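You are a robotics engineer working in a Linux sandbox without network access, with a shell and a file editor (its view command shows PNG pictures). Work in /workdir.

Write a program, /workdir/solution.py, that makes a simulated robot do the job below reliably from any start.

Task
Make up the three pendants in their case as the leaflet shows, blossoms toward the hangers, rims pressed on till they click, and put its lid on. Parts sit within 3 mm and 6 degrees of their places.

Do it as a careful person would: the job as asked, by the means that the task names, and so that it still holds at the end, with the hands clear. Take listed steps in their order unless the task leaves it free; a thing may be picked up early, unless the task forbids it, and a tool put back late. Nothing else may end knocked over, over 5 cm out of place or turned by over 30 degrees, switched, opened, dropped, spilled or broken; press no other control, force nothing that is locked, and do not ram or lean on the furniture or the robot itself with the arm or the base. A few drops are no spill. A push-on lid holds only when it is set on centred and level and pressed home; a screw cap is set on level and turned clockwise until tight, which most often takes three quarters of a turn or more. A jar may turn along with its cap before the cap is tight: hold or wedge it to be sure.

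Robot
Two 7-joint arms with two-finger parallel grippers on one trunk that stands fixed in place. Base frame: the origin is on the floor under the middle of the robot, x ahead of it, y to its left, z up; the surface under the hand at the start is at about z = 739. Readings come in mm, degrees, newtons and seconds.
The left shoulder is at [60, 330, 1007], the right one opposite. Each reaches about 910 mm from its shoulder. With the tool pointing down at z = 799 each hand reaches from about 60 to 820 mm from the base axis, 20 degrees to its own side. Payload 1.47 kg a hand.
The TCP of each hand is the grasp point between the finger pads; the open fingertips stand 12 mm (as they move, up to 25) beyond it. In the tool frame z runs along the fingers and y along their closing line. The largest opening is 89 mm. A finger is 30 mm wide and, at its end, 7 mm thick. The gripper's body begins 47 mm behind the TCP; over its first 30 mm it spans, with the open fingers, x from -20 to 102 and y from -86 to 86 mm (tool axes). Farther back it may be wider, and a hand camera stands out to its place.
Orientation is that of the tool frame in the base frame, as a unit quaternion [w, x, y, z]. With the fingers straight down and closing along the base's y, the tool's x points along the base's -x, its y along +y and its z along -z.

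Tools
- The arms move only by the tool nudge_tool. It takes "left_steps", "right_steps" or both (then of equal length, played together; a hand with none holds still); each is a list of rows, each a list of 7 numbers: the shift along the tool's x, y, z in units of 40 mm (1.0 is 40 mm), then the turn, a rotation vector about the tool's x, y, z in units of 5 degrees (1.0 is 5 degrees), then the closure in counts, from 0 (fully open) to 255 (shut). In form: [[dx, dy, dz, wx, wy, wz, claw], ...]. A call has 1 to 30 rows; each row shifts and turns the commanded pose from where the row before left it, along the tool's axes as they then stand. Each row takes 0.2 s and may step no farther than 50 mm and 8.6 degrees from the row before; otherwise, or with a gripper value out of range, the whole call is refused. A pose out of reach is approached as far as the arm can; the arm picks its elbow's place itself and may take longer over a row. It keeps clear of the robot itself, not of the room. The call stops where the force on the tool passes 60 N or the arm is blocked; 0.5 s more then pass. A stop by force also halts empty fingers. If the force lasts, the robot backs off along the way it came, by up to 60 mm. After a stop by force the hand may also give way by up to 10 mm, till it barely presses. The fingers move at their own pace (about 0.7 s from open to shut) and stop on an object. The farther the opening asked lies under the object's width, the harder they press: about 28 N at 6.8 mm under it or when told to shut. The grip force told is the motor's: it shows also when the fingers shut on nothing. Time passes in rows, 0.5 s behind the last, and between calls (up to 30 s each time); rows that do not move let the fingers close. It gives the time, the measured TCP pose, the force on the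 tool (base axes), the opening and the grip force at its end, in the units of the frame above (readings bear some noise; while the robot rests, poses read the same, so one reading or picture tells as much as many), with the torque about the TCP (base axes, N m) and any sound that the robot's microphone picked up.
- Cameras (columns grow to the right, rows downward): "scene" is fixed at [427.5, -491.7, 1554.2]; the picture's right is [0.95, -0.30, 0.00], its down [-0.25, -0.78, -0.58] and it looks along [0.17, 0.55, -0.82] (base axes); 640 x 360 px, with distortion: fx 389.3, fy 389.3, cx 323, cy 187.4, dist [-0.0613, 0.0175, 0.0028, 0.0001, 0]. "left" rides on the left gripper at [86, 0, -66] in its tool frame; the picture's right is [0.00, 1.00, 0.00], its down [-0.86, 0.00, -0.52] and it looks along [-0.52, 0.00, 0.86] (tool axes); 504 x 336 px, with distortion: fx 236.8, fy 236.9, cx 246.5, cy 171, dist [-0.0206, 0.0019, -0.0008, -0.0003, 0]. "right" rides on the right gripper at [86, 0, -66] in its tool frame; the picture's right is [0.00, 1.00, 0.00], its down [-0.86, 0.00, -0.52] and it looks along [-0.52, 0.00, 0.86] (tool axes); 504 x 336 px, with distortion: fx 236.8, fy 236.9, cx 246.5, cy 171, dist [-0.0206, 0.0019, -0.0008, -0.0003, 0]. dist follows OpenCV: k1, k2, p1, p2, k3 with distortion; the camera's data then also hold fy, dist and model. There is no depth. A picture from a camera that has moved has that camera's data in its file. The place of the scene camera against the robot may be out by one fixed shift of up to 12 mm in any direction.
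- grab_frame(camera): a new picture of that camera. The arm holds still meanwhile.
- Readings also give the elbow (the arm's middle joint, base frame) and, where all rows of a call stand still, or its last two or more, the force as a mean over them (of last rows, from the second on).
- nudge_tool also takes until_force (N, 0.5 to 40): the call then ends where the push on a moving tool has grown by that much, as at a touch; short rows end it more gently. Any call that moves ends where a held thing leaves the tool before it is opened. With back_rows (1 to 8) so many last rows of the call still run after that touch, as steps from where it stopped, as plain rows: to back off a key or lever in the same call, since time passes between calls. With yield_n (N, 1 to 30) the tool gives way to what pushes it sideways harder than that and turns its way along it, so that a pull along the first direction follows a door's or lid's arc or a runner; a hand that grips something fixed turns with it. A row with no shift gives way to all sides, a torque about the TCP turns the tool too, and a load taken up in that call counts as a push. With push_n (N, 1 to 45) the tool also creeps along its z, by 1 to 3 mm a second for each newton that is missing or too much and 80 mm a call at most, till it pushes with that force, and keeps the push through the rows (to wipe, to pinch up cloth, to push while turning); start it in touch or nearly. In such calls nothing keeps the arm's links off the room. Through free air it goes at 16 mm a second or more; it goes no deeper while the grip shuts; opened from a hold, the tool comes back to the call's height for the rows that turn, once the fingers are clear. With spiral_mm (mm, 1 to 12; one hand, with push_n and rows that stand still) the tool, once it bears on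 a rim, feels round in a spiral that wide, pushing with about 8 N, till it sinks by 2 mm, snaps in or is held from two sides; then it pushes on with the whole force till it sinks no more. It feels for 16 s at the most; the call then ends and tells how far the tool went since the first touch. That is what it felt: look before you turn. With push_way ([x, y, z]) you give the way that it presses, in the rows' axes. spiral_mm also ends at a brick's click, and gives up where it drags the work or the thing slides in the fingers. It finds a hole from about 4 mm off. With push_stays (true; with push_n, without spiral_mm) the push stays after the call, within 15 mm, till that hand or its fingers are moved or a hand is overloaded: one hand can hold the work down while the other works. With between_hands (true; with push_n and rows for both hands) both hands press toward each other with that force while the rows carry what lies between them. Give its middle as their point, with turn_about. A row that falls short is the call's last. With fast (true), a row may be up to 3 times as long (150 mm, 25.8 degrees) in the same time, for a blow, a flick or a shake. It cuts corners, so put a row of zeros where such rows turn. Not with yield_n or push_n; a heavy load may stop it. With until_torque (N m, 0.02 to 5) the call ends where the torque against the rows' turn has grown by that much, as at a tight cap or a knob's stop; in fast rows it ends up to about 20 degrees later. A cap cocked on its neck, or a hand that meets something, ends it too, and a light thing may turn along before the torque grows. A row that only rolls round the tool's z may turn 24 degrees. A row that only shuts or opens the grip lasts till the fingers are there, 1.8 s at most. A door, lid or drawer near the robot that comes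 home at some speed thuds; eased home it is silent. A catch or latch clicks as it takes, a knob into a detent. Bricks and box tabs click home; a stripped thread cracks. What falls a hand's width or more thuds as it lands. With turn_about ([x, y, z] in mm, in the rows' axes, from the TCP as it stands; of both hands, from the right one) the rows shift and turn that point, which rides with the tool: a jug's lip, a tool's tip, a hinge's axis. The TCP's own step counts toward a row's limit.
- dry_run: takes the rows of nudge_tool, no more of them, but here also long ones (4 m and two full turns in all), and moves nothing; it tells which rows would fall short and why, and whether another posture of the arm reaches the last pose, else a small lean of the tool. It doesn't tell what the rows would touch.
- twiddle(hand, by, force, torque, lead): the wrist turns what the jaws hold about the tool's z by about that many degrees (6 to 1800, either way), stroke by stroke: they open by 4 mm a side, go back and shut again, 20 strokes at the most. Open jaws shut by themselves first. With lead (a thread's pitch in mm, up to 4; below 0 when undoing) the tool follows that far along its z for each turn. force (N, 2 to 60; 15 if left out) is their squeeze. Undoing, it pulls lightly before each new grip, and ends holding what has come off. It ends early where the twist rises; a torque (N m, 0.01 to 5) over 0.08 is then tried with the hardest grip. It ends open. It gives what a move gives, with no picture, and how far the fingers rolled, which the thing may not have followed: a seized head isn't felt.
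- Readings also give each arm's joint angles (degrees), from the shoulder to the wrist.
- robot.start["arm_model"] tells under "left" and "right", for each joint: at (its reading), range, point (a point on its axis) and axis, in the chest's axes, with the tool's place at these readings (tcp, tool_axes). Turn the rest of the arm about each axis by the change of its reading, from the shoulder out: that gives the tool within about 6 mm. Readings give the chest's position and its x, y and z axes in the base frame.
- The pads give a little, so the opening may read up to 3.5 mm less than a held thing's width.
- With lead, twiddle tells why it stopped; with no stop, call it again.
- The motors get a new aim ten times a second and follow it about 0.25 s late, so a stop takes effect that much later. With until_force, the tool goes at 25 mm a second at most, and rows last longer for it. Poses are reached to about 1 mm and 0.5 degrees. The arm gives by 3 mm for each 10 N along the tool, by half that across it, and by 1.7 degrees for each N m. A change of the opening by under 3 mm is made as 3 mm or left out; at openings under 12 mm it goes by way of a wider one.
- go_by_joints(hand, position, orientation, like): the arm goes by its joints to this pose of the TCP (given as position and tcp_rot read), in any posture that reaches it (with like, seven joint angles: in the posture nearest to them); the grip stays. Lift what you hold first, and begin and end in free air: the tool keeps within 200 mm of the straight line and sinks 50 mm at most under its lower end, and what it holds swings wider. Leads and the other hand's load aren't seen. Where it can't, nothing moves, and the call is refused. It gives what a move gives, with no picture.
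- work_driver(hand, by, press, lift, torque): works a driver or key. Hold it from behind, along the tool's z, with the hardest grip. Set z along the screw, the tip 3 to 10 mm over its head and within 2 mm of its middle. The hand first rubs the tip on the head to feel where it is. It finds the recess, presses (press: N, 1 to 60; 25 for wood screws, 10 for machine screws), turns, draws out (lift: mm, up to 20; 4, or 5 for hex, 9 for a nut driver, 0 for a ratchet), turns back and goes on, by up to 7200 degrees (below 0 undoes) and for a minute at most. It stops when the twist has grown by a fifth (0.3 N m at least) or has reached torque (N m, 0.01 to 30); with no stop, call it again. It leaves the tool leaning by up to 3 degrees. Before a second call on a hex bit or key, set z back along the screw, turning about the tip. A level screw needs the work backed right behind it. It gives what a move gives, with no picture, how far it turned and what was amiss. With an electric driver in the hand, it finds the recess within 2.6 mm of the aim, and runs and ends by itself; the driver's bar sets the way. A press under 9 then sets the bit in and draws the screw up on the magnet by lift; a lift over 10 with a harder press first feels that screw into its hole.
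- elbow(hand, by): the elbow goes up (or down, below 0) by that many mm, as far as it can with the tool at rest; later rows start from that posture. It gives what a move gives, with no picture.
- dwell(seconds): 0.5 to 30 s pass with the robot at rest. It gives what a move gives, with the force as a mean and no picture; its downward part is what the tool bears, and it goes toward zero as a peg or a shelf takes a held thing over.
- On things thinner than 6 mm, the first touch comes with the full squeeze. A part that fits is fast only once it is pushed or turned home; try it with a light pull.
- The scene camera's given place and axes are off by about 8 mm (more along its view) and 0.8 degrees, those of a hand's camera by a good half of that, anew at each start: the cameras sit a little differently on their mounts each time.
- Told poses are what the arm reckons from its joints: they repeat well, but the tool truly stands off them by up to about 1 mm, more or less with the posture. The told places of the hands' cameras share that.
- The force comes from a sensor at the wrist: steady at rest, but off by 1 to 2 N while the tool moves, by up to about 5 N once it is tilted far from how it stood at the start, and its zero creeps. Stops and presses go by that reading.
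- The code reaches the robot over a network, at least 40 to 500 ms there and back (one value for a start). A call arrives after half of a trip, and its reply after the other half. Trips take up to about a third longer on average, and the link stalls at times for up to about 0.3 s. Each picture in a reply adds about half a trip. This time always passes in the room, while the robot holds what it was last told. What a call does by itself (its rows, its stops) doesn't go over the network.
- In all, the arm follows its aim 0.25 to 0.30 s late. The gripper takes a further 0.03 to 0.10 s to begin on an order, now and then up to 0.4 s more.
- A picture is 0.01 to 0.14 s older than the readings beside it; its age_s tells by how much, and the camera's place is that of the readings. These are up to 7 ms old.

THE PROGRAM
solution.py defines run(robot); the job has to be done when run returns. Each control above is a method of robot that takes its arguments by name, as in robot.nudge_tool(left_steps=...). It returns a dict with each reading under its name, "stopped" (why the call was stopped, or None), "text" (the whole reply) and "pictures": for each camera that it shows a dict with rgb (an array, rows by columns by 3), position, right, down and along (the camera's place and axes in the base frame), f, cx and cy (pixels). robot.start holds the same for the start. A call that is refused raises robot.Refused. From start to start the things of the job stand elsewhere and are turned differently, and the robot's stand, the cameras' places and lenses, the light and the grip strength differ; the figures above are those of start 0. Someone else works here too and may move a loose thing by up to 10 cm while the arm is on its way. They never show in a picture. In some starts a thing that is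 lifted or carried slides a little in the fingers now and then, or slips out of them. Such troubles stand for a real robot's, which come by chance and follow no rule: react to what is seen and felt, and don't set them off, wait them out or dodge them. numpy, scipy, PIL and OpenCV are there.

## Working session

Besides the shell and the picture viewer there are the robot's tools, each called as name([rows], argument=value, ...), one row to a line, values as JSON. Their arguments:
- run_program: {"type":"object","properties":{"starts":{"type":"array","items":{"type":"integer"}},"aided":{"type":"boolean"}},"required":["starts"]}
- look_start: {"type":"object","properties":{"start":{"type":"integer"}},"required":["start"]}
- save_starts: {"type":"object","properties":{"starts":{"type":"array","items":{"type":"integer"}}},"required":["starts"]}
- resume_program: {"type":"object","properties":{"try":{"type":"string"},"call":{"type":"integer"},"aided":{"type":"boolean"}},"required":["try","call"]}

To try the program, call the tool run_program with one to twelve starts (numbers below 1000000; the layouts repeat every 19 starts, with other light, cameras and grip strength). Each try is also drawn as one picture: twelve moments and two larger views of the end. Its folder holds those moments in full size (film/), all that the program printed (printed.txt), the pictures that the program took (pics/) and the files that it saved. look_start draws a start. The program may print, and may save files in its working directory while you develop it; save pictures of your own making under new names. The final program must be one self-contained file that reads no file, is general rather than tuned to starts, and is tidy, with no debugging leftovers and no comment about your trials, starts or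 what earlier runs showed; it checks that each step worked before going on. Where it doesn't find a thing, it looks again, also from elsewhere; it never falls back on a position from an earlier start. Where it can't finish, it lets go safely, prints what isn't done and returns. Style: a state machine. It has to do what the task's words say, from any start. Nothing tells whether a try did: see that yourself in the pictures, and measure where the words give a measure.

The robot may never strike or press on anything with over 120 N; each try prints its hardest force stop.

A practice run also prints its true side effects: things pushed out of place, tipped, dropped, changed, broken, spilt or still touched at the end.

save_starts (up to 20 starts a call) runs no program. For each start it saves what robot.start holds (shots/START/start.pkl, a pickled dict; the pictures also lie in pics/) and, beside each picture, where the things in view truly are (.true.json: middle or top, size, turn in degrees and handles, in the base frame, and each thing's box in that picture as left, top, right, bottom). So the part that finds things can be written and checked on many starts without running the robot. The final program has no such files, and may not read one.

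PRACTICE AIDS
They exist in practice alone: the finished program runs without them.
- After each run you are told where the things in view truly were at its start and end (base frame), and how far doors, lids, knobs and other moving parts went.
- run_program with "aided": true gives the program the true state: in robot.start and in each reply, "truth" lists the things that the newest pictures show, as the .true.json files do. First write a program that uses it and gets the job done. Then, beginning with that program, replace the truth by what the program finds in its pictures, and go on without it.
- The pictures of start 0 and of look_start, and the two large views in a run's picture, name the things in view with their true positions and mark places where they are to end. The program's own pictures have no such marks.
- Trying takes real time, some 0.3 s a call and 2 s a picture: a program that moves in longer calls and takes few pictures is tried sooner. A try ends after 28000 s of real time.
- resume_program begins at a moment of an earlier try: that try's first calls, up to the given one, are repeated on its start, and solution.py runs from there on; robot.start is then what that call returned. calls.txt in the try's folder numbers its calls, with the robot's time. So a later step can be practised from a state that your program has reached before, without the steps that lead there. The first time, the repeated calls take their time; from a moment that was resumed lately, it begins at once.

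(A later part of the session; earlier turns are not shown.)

View /workdir/view/a.png

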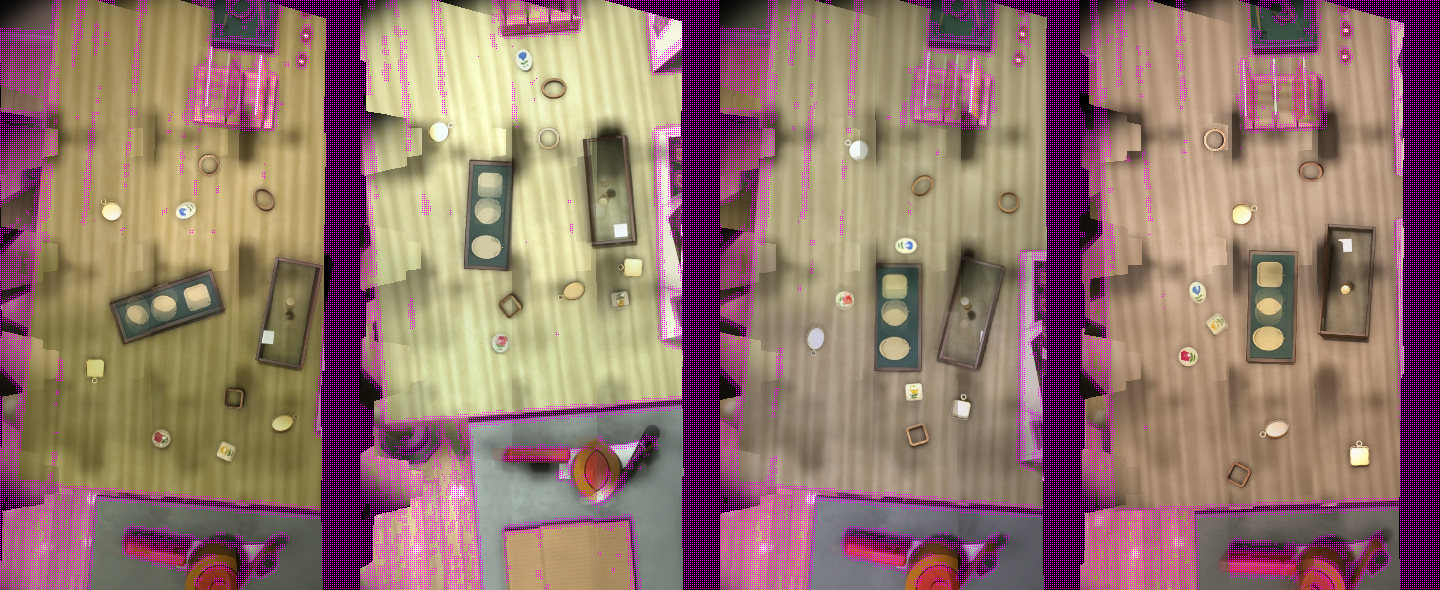

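```bash
cd /workdir/dev && wc -l p1.py p2.py p3.py p4.py dbg.py && cat mk.sh && cat p1.py
```

```text
  616 p1.py
  165 p2.py
  299 p3.py
  338 p4.py
   82 dbg.py
 1500 total
#!/bin/sh
cd /workdir/dev
cat p1.py p2.py p3.py p4.py > prog.py
if [ "$1" = final ]; then cp prog.py ../solution.py; else cat prog.py dbg.py $1 > ../solution.py; fi
python -m py_compile prog.py && echo built
"""Make up three pendants in their case and put the lid on.

The hand cameras survey the table and are calibrated on the case. Then, in the
leaflet's order, each part is looked at, picked, measured in the fingers,
lowered into its place by feel and checked; rims and lid are pressed home.
Lengths are in mm, angles in degrees, forces in N, poses in the base frame.
"""
import enum
from dataclasses import dataclass
from functools import cached_property

import cv2
import numpy as np
from scipy.optimize import least_squares, linear_sum_assignment
from scipy.spatial import cKDTree
from scipy.spatial.transform import Rotation


# ------------------------------------------------------------------ geometry

DOWN = np.diag([-1.0, 1.0, -1.0])


def rotation(x=0.0, y=0.0, z=0.0):
    """The rotation matrix of a rotation vector."""
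    return cv2.Rodrigues(np.radians([x, y, z]).astype(float))[0]


def rotation_vector(matrix):
    return Rotation.from_matrix(matrix).as_rotvec(degrees=True)


def wrap(angle, period=360.0):
    return (angle + period / 2) % period - period / 2


def length(vector):
    return np.linalg.norm(vector, axis=-1)


def best(scored):
    """Of tuples that begin with a score, the one with the highest."""
    return max(scored, key=lambda entry: entry[0])


def grid(xs, ys):
    """All pairs (x, y), in an array of len(ys) x len(xs) x 2."""
    return np.stack(np.meshgrid(xs, ys), -1).astype(float)


def at_height(xy, z):
    xy = np.asarray(xy, float)
    return np.concatenate([xy, np.broadcast_to(z, xy.shape[:-1])[..., None]], -1)


class Pose:
    """A position p and an orientation R."""

    def __init__(self, p=(0, 0, 0), R=np.eye(3)):
        self.p, self.R = np.array(p, float), R

    @staticmethod
    def level(p, yaw):
        return Pose(p, rotation(z=yaw))

    @staticmethod
    def tool(p, yaw, pitch=0.0, lean=0.0):
        """Fingers down. At yaw 0 the camera is on the robot's side. Pitch swings the
        fingers toward the camera's side, lean along their closing line."""
        return Pose(p, rotation(z=yaw) @ rotation(x=lean) @ rotation(y=pitch) @ DOWN)

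    def __matmul__(self, other):
        return Pose(self.p + self.R @ other.p, self.R @ other.R)

    def __call__(self, points):
        return np.asarray(points, float) @ self.R.T + self.p

    @property
    def inverse(self):
        return Pose(-self.R.T @ self.p, self.R.T)

    @property
    def yaw(self):
        return np.degrees(np.arctan2(-self.R[0, 1], self.R[1, 1]))

    @property
    def tilt(self):
        return np.degrees(np.arccos(min(1.0, abs(self.R[2, 2]))))

    def moved(self, shift):
        return Pose(self.p + shift, self.R)

    def raised(self, dz):
        return self.moved([0, 0, dz])

    def at_z(self, z):
        return self.raised(z - self.p[2])

    def turned(self, angle):
        """Turned about its own z axis."""
        return Pose(self.p, self.R @ rotation(z=angle))


@dataclass(frozen=True)
class Outline:
    """An ellipse or, with a corner radius, a rounded rectangle; a, b are half sizes."""
    a: float
    b: float
    corner: float = None

    def grown(self, d):
        return Outline(self.a + d, self.b + d, self.corner and max(self.corner + d, 0.5))

    def sample(self, spacing=1.5):
        """Points along the outline and their outward normals."""
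        a, b, r = self.a, self.b, self.corner

        def steps(span):
            n = max(1, round(span / spacing))
            return (np.arange(n) + 0.5) / n
        if r is None:
            t = steps((a + b) * np.pi / 4) * np.pi / 2
            points = np.c_[a * np.cos(t), b * np.sin(t)]
            normals = np.c_[b * np.cos(t), a * np.sin(t)]
        else:
            u, v, t = steps(a - r), steps(b - r), steps(r * np.pi / 2) * np.pi / 2
            arc = np.c_[np.cos(t), np.sin(t)]
            points = np.r_[np.c_[a + 0 * v, v * (b - r)], arc * r + [a - r, b - r],
                           np.c_[u * (a - r), b + 0 * u]]
            normals = np.r_[np.c_[1 + 0 * v, 0 * v], arc, np.c_[0 * u, 1 + 0 * u]]
        mirrors = [(1, 1), (-1, 1), (-1, -1), (1, -1)]
        normals = normals / length(normals)[:, None]
        return np.vstack([points * m for m in mirrors]), np.vstack([normals * m for m in mirrors])

    def distance(self, xy):
        """About how far points lie outside the outline (below 0: inside)."""
        if self.corner is None:
            return length(xy) * (1 - 1 / np.maximum(length(xy / [self.a, self.b]), 1e-6))
        q = np.abs(xy) - [self.a - self.corner, self.b - self.corner]
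        return length(np.maximum(q, 0)) + np.minimum(q.max(-1), 0) - self.corner

    def width(self, angle):
        """The width between two pads that close along this direction."""
        way = np.array([np.cos(np.radians(angle)), np.sin(np.radians(angle))])
        return 2 * (self.sample(0.5)[0] @ way).max()

    def prism(self, bottom, top):
        points = self.sample(4.0)[0]
        return np.r_[at_height(points, bottom), at_height(points, top)]


# ---------------------------------------------------------- the things' shapes
# Proportions of the kit. Its actual size is measured on the case. A thing's
# origin is the middle of its underside; +y is the way to hanger and blossom.

SHAPES = {"oval": Outline(15.2, 20.85), "round": Outline(17.85, 17.85),
          "square": Outline(16.1, 16.1, 5.0)}
SYMMETRY = {"oval": 180, "round": 0, "square": 90}
POCKETS = {"oval": (-67.0, -5.72), "round": (0.0, -5.72), "square": (67.0, -5.72)}
MAT_BORDER = 6.58
PLINTH, PLINTH_TOP = Outline(109.8, 45.65, 3.0), 14.5
FELT, FELT_TOP = Outline(102.1, 37.9, 3.0), 21.1
LID, LID_TOP, LID_WALL = Outline(108.76, 44.5, 1.5), 28.2, 5.4
KNOB, KNOB_BOTTOM, KNOB_TOP = Outline(8.45, 8.45), 37.0, 46.2
EYE, EYE_HOLE, EYE_OFFSET, EYE_TOP = Outline(5.56, 5.56), Outline(2.9, 2.9), 6.85, 2.6
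BORDER = {"setting": 2.0, "glass": 0.08, "rim": 4.1}
WALL_TOP = {"setting": 8.1, "glass": 7.6, "rim": 8.3}
DOME_RISE = 3.8
SETTING_FLOOR = 3.5
FENCE_TOP = 3.0
# The flower, in parts of the glass's half sizes: the blossom's x, y and radius;
# each leaf's x, y, half length and lean.
BLOSSOM = (0.0, 0.31, 0.48)
LEAVES = ((-0.235, -0.315, 0.28, -25), (0.3, -0.37, 0.28, 25),
          (-0.17, -0.65, 0.18, -15), (0.22, -0.685, 0.18, 20))
# The outline of the rose, which alone shows how the round glass is turned.
ROSE = ((-5.6, 15.1), (-6.6, 14.4), (-7.2, 12.4), (-9.7, 10.7), (-8.8, 5.6), (-7.7, 4.2),
        (-8.2, 1.2), (-7.0, -1.6), (-7.0, -2.8), (-8.5, -3.2), (-8.8, -4.0), (-5.6, -7.1),
        (-0.7, -8.1), (-1.1, -10.4), (-5.6, -10.2), (-6.4, -11.0), (-4.8, -12.3), (-1.0, -13.4),
        (0.3, -15.7), (0.2, -13.5), (4.0, -13.4), (6.3, -11.5), (3.8, -10.9), (0.1, -12.0),
        (0.2, -9.2), (5.2, -9.0), (8.0, -7.2), (9.7, -5.1), (9.3, -4.3), (6.7, -4.1),
        (2.1, -6.0), (1.0, -5.9), (1.7, -3.7), (4.1, -2.6), (7.4, -2.4), (9.9, 1.0),
        (9.6, 2.9), (8.4, 4.2), (8.7, 6.9), (7.9, 7.9), (8.6, 11.3), (8.2, 12.3),
        (7.0, 12.9), (3.7, 12.6), (0.2, 14.7), (-2.7, 14.2))

NEAR, FAR, ALL = 1, -1, 0


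def edge_row(outline, z, side, spacing=1.5, centre=(0, 0), keep=None, brighter=0):
    """Samples of an edge, as rows of point, outward normal, side and polarity.

    side tells where the edge shows: on the side NEAR the camera, the FAR one or ALL round.
    brighter is 1 if the outside is the brighter side, -1 if the inside is, 0 if unknown.
    """
    points, normals = outline.sample(spacing)
    if keep:
        chosen = keep(points, normals)
        points, normals = points[chosen], normals[chosen]
    ones = np.ones(len(points))
    return np.c_[points + centre, z * ones, normals, 0 * ones, side * ones, brighter * ones]


def straight(points, normals):
    return np.abs(normals).max(1) > 0.999


def clear_of_fence(shape):
    """Selects the stretches of a pocket's outline on which no fence stands."""
    def keep(points, normals):
        angle = np.degrees(np.arctan2(points[:, 1] / shape.b, np.abs(points[:, 0]) / shape.a))
        return (np.abs(angle) < 27) | ((angle > 70) & (angle < 80))
    return keep


def case_edges():
    rows = [edge_row(shape.grown(MAT_BORDER), FELT_TOP, ALL, 2.0, POCKETS[name],
                     clear_of_fence(shape), brighter=-1) for name, shape in SHAPES.items()]
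    return np.vstack(rows + [edge_row(FELT, FELT_TOP - 0.4, FAR, 4.0, keep=straight),
                             edge_row(PLINTH, PLINTH_TOP, FAR, 4.0, keep=straight)])


def lid_edges(on_table=True):
    inner = LID.grown(-LID_WALL)
    rows = [edge_row(LID, 0.0, NEAR, 3.0, keep=straight),
            edge_row(LID.grown(-0.2), LID_TOP, FAR, 3.0, keep=straight),
            edge_row(inner, LID_TOP - 0.2, NEAR, 3.0, keep=straight),
            edge_row(KNOB, KNOB_TOP - 0.2, FAR), edge_row(KNOB, KNOB_BOTTOM, NEAR)]
    if on_table:
        rows.append(edge_row(inner.grown(0.15), 0.0, FAR, 3.0, keep=straight))
    return np.vstack(rows)


def eye_edges(shape):
    centre = (0, shape.b + BORDER["setting"] + EYE_OFFSET)

    def free(points, normals):
        return normals[:, 1] > -0.6
    return np.vstack([edge_row(EYE, 0.1, NEAR, 1.0, centre, free),
                      edge_row(EYE, EYE_TOP, FAR, 1.0, centre, free),
                      edge_row(EYE_HOLE, EYE_TOP - 0.6, ALL, 1.0, centre)])


def dome(shape, xy):
    """The points of a glass's top over xy, and how far out they lie (1 at its edge)."""
    out = length(xy) / np.maximum(length(xy) - shape.distance(xy), 1.0)
    return at_height(xy, WALL_TOP["glass"] + DOME_RISE * np.clip(1 - out ** 2, 0, 1)), out


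def rose_edges():
    rows = []
    for a, b in zip(np.array(ROSE), np.roll(ROSE, -1, 0)):
        count = max(1, round(length(b - a)))
        points, _ = dome(SHAPES["round"], a + np.outer((np.arange(count) + 0.5) / count, b - a))
        rows += [[*point, *(b - a)[::-1] * [1, -1] / length(b - a), 0, ALL, 1] for point in points]
    return np.array(rows)


def part_edges(kind, shape, seated=False):
    """The edges of a part, without eye or flower; seated: without the hidden foot."""
    outer, top = shape.grown(BORDER[kind]), WALL_TOP[kind]
    foot = [] if seated else [edge_row(outer, 0.1, NEAR)]
    if kind == "glass":
        return np.vstack(foot + [edge_row(outer, top, ALL, brighter=-1)])
    if kind == "setting":
        return np.vstack(foot + [edge_row(outer.grown(-0.15), top + 0.3, FAR),
                                 edge_row(outer.grown(-0.9), top - 1.0, ALL),
                                 edge_row(outer.grown(-0.9), 3.2, FAR)])
    return np.vstack(foot + [edge_row(outer.grown(-0.2), top - 0.15, FAR),
                             edge_row(outer.grown(-5.23), top + 0.15, NEAR),
                             edge_row(outer.grown(-4.4), 4.16, FAR)])


def scaled(edges, scale):
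    return edges * np.r_[scale, scale, scale, np.ones(5)]


def fingertip(opening):
    """How far the fingertips stand beyond the TCP at this opening."""
    return np.interp(opening, [0, 19, 33, 40, 47, 54, 68, 89],
                     [24.4, 25.0, 24.3, 23.8, 23.1, 21.9, 18.8, 11.8])


def finger_boxes(opening):
    """The corners of boxes that enclose the two fingers, in the tool frame."""
    y, z = opening / 2, fingertip(opening)
    spans = [(16, y - 0.3, y + 7.5, z - 45, z + 0.5), (16, y, y + 14, z - 50, z - 16),
             (14, y, y + 40, z - 62, z - 42)]
    return [np.array([[a, sign * b, c] for a in (-x, x) for b in (y0, y1) for c in (z0, z1)])
            for x, y0, y1, z0, z1 in spans for sign in (1, -1)]


# -------------------------------------------------------------------- vision

def lookup(image, uv, method=cv2.INTER_LINEAR):
    if not uv.size:
        return np.zeros(uv.shape[:-1] + image.shape[2:], np.float32)
    uv = uv.astype(np.float32)
    return cv2.remap(image, uv[..., 0], uv[..., 1], method)


def blur(image, sigma):
    return cv2.GaussianBlur(image, (0, 0), sigma)


def gradients(image):
    smooth = blur(image, 0.5)
    return cv2.Scharr(smooth, -1, 1, 0) / 32, cv2.Scharr(smooth, -1, 0, 1) / 32


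def edge_field(image, valid):
    """Sharp edges as (cos, sin) of twice their direction, and their strength (0 to 1)."""
    gx, gy = (g - blur(g, 2.5) for g in gradients(image))
    xx, yy, xy = (blur(product.sum(2), 0.7) for product in (gx * gx, gy * gy, gx * gy))
    total = cv2.dilate(xx + yy, np.ones((3, 3))) + 2 * np.median((xx + yy)[valid]) + 0.3
    return np.dstack([xx - yy, 2 * xy, xx + yy]) / total[..., None]


class View:
    """A hand camera's picture.

    tool is the TCP's pose at that moment. mount is the camera's shift and turn from its
    told place; all views of a camera share this array, and the calibration fills it in.
    """

    def __init__(self, picture, tool, opening, mount):
        self.picture, self.tool, self.opening, self.mount = picture, tool, opening, mount
        self.told = self.told_pose(picture)
        self.rgb = np.asarray(picture["rgb"], np.float32)

    @staticmethod
    def told_pose(picture):
        u, _, v = np.linalg.svd(np.array([picture[k] for k in ("right", "down", "along")], float).T)
        return Pose(picture["position"], u @ v)

    @property
    def camera(self):
        return self.told @ Pose(self.mount[:3], rotation(*self.mount[3:]))

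    @cached_property
    def gradient(self):
        return gradients(self.rgb)

    @cached_property
    def brightness(self):
        return blur(self.rgb.mean(2), 2.5) + 15

    @cached_property
    def edges(self):
        return edge_field(self.rgb, self.free() > 0)

    def project(self, points):
        lens, local = self.picture, self.camera.inverse(points)
        depth = np.maximum(local[..., 2], 1.0)
        x, y = local[..., 0] / depth, local[..., 1] / depth
        k1, k2, p1, p2, k3 = lens.get("dist", (0,) * 5)
        r = np.minimum(x * x + y * y, 4.0)
        gain = 1 + r * (k1 + r * (k2 + r * k3))
        u = x * gain + 2 * p1 * x * y + p2 * (r + 2 * np.minimum(x * x, 4.0))
        v = y * gain + 2 * p2 * x * y + p1 * (r + 2 * np.minimum(y * y, 4.0))
        return np.stack([lens["cx"] + lens["f"] * u, lens["cy"] + lens.get("fy", lens["f"]) * v], -1)

    def free(self, hidden_by=(), margin=2):
        """A mask of the pixels that neither the fingers nor the given convex bodies cover."""
        covered = np.zeros(self.rgb.shape[:2], np.uint8)
        for body in [self.tool(box) for box in finger_boxes(self.opening)] + list(hidden_by):
            corners = np.clip(self.project(body), -3000, 3000).round().astype(np.int32)
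            cv2.fillConvexPoly(covered, cv2.convexHull(corners), 1)
        covered[[0, 1, -2, -1]] = covered[:, [0, 1, -2, -1]] = 1
        return 1.0 - cv2.dilate(covered, np.ones((2 * margin + 1,) * 2, np.uint8)).astype(np.float32)

    def visible(self, edges, pose, free):
        """The edge samples in sight: rows, points, pixels, pixel normals, d pixel / d point."""
        points, normals = pose(edges[:, :3]), edges[:, 3:6] @ pose.R.T
        to_camera = self.camera.p - points
        facing = (to_camera * normals).sum(1) / length(to_camera)
        uv = self.project(points)
        seen = (edges[:, 6] == ALL) | (edges[:, 6] * facing > 0.03)
        seen &= lookup(free, uv[None], cv2.INTER_NEAREST)[0] > 0
        points, normals, uv = points[seen], normals[seen], uv[seen]
        slope = (self.project(points[:, None] + 0.1 * np.eye(3)) - uv[:, None]) / 0.1
        along = np.einsum("nk,nkj->nj", np.cross(pose.R[:, 2], normals), slope)
        across = along[:, ::-1] * [-1, 1] / (length(along)[:, None] + 1e-9)
        across *= np.sign(np.einsum("nk,nkj,nj->n", normals, slope, across))[:, None]
        return edges[seen], points, uv, across, slope

    def marks(self, edges, pose, free, reach):
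        """Find the picture's edge near each sample in sight, up to twice reach away (pixels).

        Gives points, pixels, pixel normals, d offset / d point, offsets and weights.
        """
        seen, points, uv, across, slope = self.visible(edges, pose, free)
        pull = np.einsum("nkj,nj->nk", slope, across)
        steps = np.arange(-2 * reach - 1, 2 * reach + 1.01, 0.5)
        line = uv[:, None] + steps[:, None] * across[:, None]
        rise = sum(lookup(g, line, cv2.INTER_CUBIC) * across[:, k, None, None]
                   for k, g in enumerate(self.gradient))
        strength = np.sqrt((rise ** 2).mean(2)) * (seen[:, 7:] * rise.sum(2) >= 0)
        weight = strength / (strength + 0.08 * lookup(self.brightness, uv[:, None]) + 1e-6)
        before, here, after = strength[:, :-2], strength[:, 1:-1], strength[:, 2:]
        weight, steps = weight[:, 1:-1] * ((here > before) & (here >= after)), steps[1:-1]
        peak = np.arange(len(uv)), (weight * np.exp(-0.5 * (steps / reach) ** 2)).argmax(1)
        bend = np.minimum(before[peak] - 2 * here[peak] + after[peak], -1e-6)
        offset = steps[peak[1]] + np.clip((before - after)[peak] / bend, -1, 1) / 4
        return points, uv, across, pull, offset, weight[peak]

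    def plan(self, points, steepest=58.0):
        """The picture laid out on a grid of points, and how far each point can be trusted."""
        uv, ray = self.project(points), points - self.camera.p
        upright = -ray[..., 2] / length(ray)
        trust = lookup(self.free(margin=7), uv, cv2.INTER_NEAREST)
        trust *= np.clip((upright - np.cos(np.radians(steepest))) * 5, 0, 1)
        uv = np.clip(uv, 0, np.array(self.rgb.shape[1::-1]) - 1)
        return lookup(self.rgb, uv), trust.astype(np.float32)


def agreement(edges, pose, views, shifts=np.zeros((1, 2)), masks=None):
    """How well the pictures' edges follow the model (up to 1), for each level shift of it."""
    total, count = np.zeros(len(shifts)), 0.1 * len(edges)
    for view, free in zip(views, masks or [view.free() for view in views]):
        _, points, uv, across, slope = view.visible(edges, pose, free)
        camera = view.camera
        farther = 1 + np.outer(shifts @ camera.R[:2, 2], 1 / camera.inverse(points)[:, 2])
        moves = np.tensordot(shifts, slope[:, :2], (1, 1)) / np.maximum(farther, 0.2)[..., None]
        found = lookup(view.edges, uv + moves)
        x, y = across.T
        total += found[..., 0] @ (x * x - y * y) + found[..., 1] @ (2 * x * y)
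        count += len(uv)
    return total / count


def search(edges, pose, views, radius, step, turns=(0,), hidden_by=()):
    """The best agreement, with its pose, among shifts and turns of a pose."""
    line = np.arange(-radius, radius + step / 2, step)
    shifts, masks = grid(line, line).reshape(-1, 2), [view.free(hidden_by) for view in views]
    scores = np.array([agreement(edges, pose.turned(t), views, shifts, masks) for t in turns])
    i, j = np.unravel_index(scores.argmax(), scores.shape)
    return scores[i, j], pose.turned(turns[i]).moved(at_height(shifts[j], 0))


def fit(edges, pose, views, slack, reaches=(2, 1.5, 1, 1), hidden_by=()):
    """Fit a model to the pictures' edges; gives the agreement and the pose.

    slack tells how far the pose may be out: level shift, height, tilt, yaw.
    """
    spread = np.array(slack, float)[[0, 0, 1, 2, 2, 3]] + 1e-3
    masks, total = [view.free(hidden_by) for view in views], np.zeros(6)
    for reach in reaches:
        marks = [view.marks(edges, pose, free, reach) for view, free in zip(views, masks)]
        points, _, _, pull, offset, weight = (np.concatenate(column) for column in zip(*marks))
        J, step = np.c_[pull, np.radians(np.cross(points - pose.p, pull))], np.zeros(6)
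        for tolerance in np.array([1.0, 0.6, 0.4, 0.3, 0.3]) * reach:
            w = 4 * weight ** 2 / (1 + ((offset - J @ step) / tolerance) ** 2) / reach ** 2
            step = np.linalg.solve(J.T @ (J * w[:, None]) + np.diag(spread ** -2.0),
                                   J.T @ (w * offset) - total / spread ** 2)
        total += step
        pose = Pose(pose.p + step[:3], rotation(*step[3:]) @ pose.R)
    return agreement(edges, pose, views, masks=masks)[0], pose


def sight_case(pose, view, radius):
    """The case in the picture of a camera that is not yet calibrated."""
    edges, ray = case_edges(), pose.p - view.camera.p
    found = [search(edges[::2], pose.moved(ray * k), [view], radius, 2.0, (-3, 0, 3))
             for k in np.arange(-0.12, 0.13, 0.03)]
    return best(fit(edges, pose, [view], (10, 15, 1.5, 5), (4, 3, 2, 1.5, 1, 1))
                for _, pose in sorted(found, key=lambda entry: entry[0])[-3:])


def calibrate(series):
    """Fill in the cameras' mounts from a series of (view, pose of the case in it) for each.

    Gives the table's height, the kit's scale and the largest error that is left (pixels).
    """
    marks = [[] for _ in series]
    for rows, sightings in zip(marks, series):
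        for view, pose in sightings:
            points, uv, across, _, offset, weight = view.marks(case_edges(), pose, view.free(), 1)
            rows.append((view, pose.inverse(points), uv + across * offset[:, None], across, weight))

    def errors(x):
        found = []
        for rows, own in zip(marks, x[2:].reshape(-1, 9)):
            case = Pose.level([*own[6:8], x[0]], own[8])
            for view, points, uv, across, weight in rows:
                view.mount[:] = own[:6]
                found.append(weight * ((view.project(case(points * x[1])) - uv) * across).sum(1))
        return found

    def residuals(x):
        mounts = x[2:].reshape(-1, 9)[:, :6] / [5, 5, 8, 0.6, 0.6, 0.6]
        return np.concatenate(errors(x) + [0.3 * mounts.ravel()])
    last = [sightings[-1] for sightings in series]
    first = np.concatenate([[last[0][1].p[2], 1.0]]
                           + [np.r_[view.mount, pose.p[:2], pose.yaw] for view, pose in last])
    x = least_squares(residuals, first, loss="soft_l1", f_scale=0.2, x_scale="jac").x
    return x[0], x[1], max(np.percentile(np.abs(error), 70) for error in errors(x))


def read_flower(shape, pose, scale, views, period):
    """Read a glass's flower: how well it shows (up to 1) and the turn that aligns the pose with it."""
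    line = np.arange(-21, 21.1, 0.5)
    xy = grid(line, line)
    top, radius = dome(shape, xy)
    leaf, bloom, seen = (np.zeros(radius.shape, np.float32) for _ in range(3))
    for view in views:
        uv = view.project(pose(top * scale))
        free = lookup(view.free(), uv, cv2.INTER_NEAREST) * (radius < 0.88)
        border = (free > 0) & (radius > 0.7)
        if border.sum() > 100:
            tint = np.log(lookup(view.rgb, uv) + 8)
            tint -= tint.mean(2, keepdims=True)
            tint -= np.median(tint[border], 0)
            green = np.minimum(tint[..., 1] - tint[..., 0], tint[..., 1] - tint[..., 2])
            leaf += free * np.clip(green / 0.25, 0, 1)
            bloom += free * np.clip(length(tint) / 0.2 - 0.7, 0, 1) * (green < 0)
            seen += free
    leaf, bloom = leaf / np.maximum(seen, 1), bloom / np.maximum(seen, 1)
    size, unit = np.array([shape.a, shape.b]), xy[length(xy) < 5] / 5
    disc = (unit * BLOSSOM[2] + BLOSSOM[:2]) * size
    blades = np.vstack([(unit * [half, half / 3]) @ rotation(z=lean).T[:2, :2] + (x, y)
                        for x, y, half, lean in LEAVES]) * size
    turns = np.arange(0, 360, period or 0.5)
    spin = np.array([rotation(z=t)[:2, :2] for t in turns])

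    def cover(image, spots):
        return lookup(image, (np.einsum("tij,nj->tni", spin, spots) - line[0]) * 2).mean(1)
    leaves, blossom = cover(leaf, blades), cover(bloom, disc)
    i = (leaves + blossom).argmax()
    return min(2 * leaves[i], 1.0) * min(1.5 * blossom[i], 1.0), turns[i]


def read_eye(shape, pose, scale, views, period):
    """Find a setting's eye: how well it shows and the turn that aligns the pose with it."""
    edges, masks = scaled(eye_edges(shape), scale), [view.free() for view in views]
    shifts = grid([-0.7, 0, 0.7], [-0.7, 0, 0.7]).reshape(-1, 2)
    turns = np.arange(0, 360, period or 3)
    scores = [agreement(edges, pose.turned(t), views, shifts, masks).max() for t in turns]
    return max(scores), turns[np.argmax(scores)]


class TableMap:
    """Pictures laid out on the table's plane, one cell to the millimetre."""
    XS, YS = np.arange(220.0, 940.0), np.arange(-620.0, 560.0)

    def __init__(self, views, z):
        self.views, self.z = views, z

    def cells(self, height, step=1):
        return at_height(grid(self.XS[::step], self.YS[::step]), self.z + height)

    def peaks(self, score, step, least, apart):
        """The places where a map of scores peaks, best first."""
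        size = int(apart / step) | 1
        rows, columns = np.nonzero((score == cv2.dilate(score, np.ones((size, size)))) & (score > least))
        order = np.argsort(-score[rows, columns])
        return [(r, c, np.array([self.XS[c * step], self.YS[r * step], self.z]))
                for r, c in zip(rows[order], columns[order])]

    def rings(self, height=6.0):
        """The places around which the edges run in a ring of a part's size."""
        xy = grid(np.arange(-27, 28), np.arange(-27, 28))
        band = (length(xy) > 14) & (length(xy) < 24.5)
        angle = 2 * np.arctan2(xy[..., 1], xy[..., 0])
        kernels = [(f(angle) * band / band.sum()).astype(np.float32) for f in (np.cos, np.sin)]
        total, weight = 0.0, 0.3
        for view in self.views:
            image, trust = view.plan(self.cells(height))
            if trust.any():
                edges = edge_field(image, trust > 0) * trust[..., None]
                total = total + sum(cv2.filter2D(edges[..., k], -1, kernels[k]) for k in (0, 1))
                weight = weight + cv2.blur(trust, (41, 41))
        return [place for _, _, place in self.peaks(blur(total / weight, 1.5), 1, 0.04, 41)]

    def frames(self, feature, pattern, height, span):
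        """Poses at which a large pattern best matches a feature of the pictures' colours."""
        step = 4
        total, weight = 0.0, 1e-3
        for view in self.views:
            image, trust = view.plan(self.cells(height, step), 62.0)
            if trust.any():
                value = feature(np.log(image + 10))
                total, weight = total + (value - np.median(value[trust > 0])) * trust, weight + trust
        image = (total / weight).astype(np.float32)
        xy = at_height(grid(np.arange(-34, 35), np.arange(-34, 35)) * step, 0)
        yaws = np.arange(0, span, 5)
        scores = []
        for yaw in yaws:
            kernel = pattern((xy @ rotation(z=yaw))[..., :2]).astype(np.float32)
            kernel /= np.where(kernel > 0, kernel[kernel > 0].sum(), -kernel[kernel < 0].sum())
            scores.append(cv2.filter2D(image, -1, kernel, borderType=cv2.BORDER_CONSTANT))
        scores = np.array(scores)
        return [Pose.level(place, yaws[scores[:, r, c].argmax()])
                for r, c, place in self.peaks(scores.max(0), step, 0.03, 100)[:4]]

    def cases(self):
        """Where green felt with three gaps shows."""
        def pattern(xy):
            gaps = np.min([SHAPES[n].distance(xy - POCKETS[n]) for n in SHAPES], 0) < MAT_BORDER
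            return np.where((FELT.distance(xy) < 0) & ~gaps, 1, -1) * (FELT.distance(xy) < 16)
        return self.frames(lambda c: c[..., 1] - c[..., 0] + 0.3 * (c[..., 2] - c[..., 1]),
                           pattern, FELT_TOP, 360)

    def lids(self):
        """Where a dark, not green frame of the lid's size shows."""
        def pattern(xy):
            out = np.abs(LID.distance(xy) + LID_WALL / 2)
            return 1.0 * (out < 5) - 1.0 * ((out > 16) & (out < 28))
        return self.frames(lambda c: 0.5 * c[..., 0] - 1.5 * c[..., 1], pattern, LID_TOP / 2, 180)

    def clutter(self, step=4):
        """The cells where all views see sharp edges or which none sees: anything but bare table."""
        cells, least = self.cells(0.0, step), np.inf
        for view in self.views:
            busy = lookup(cv2.dilate(blur(view.edges[..., 2], 2.0), np.ones((7, 7))), view.project(cells))
            least = np.minimum(least, np.where(view.plan(cells, 62.0)[1] > 0, busy, np.inf))
        return cells[least > 0.4][:, :2]
```

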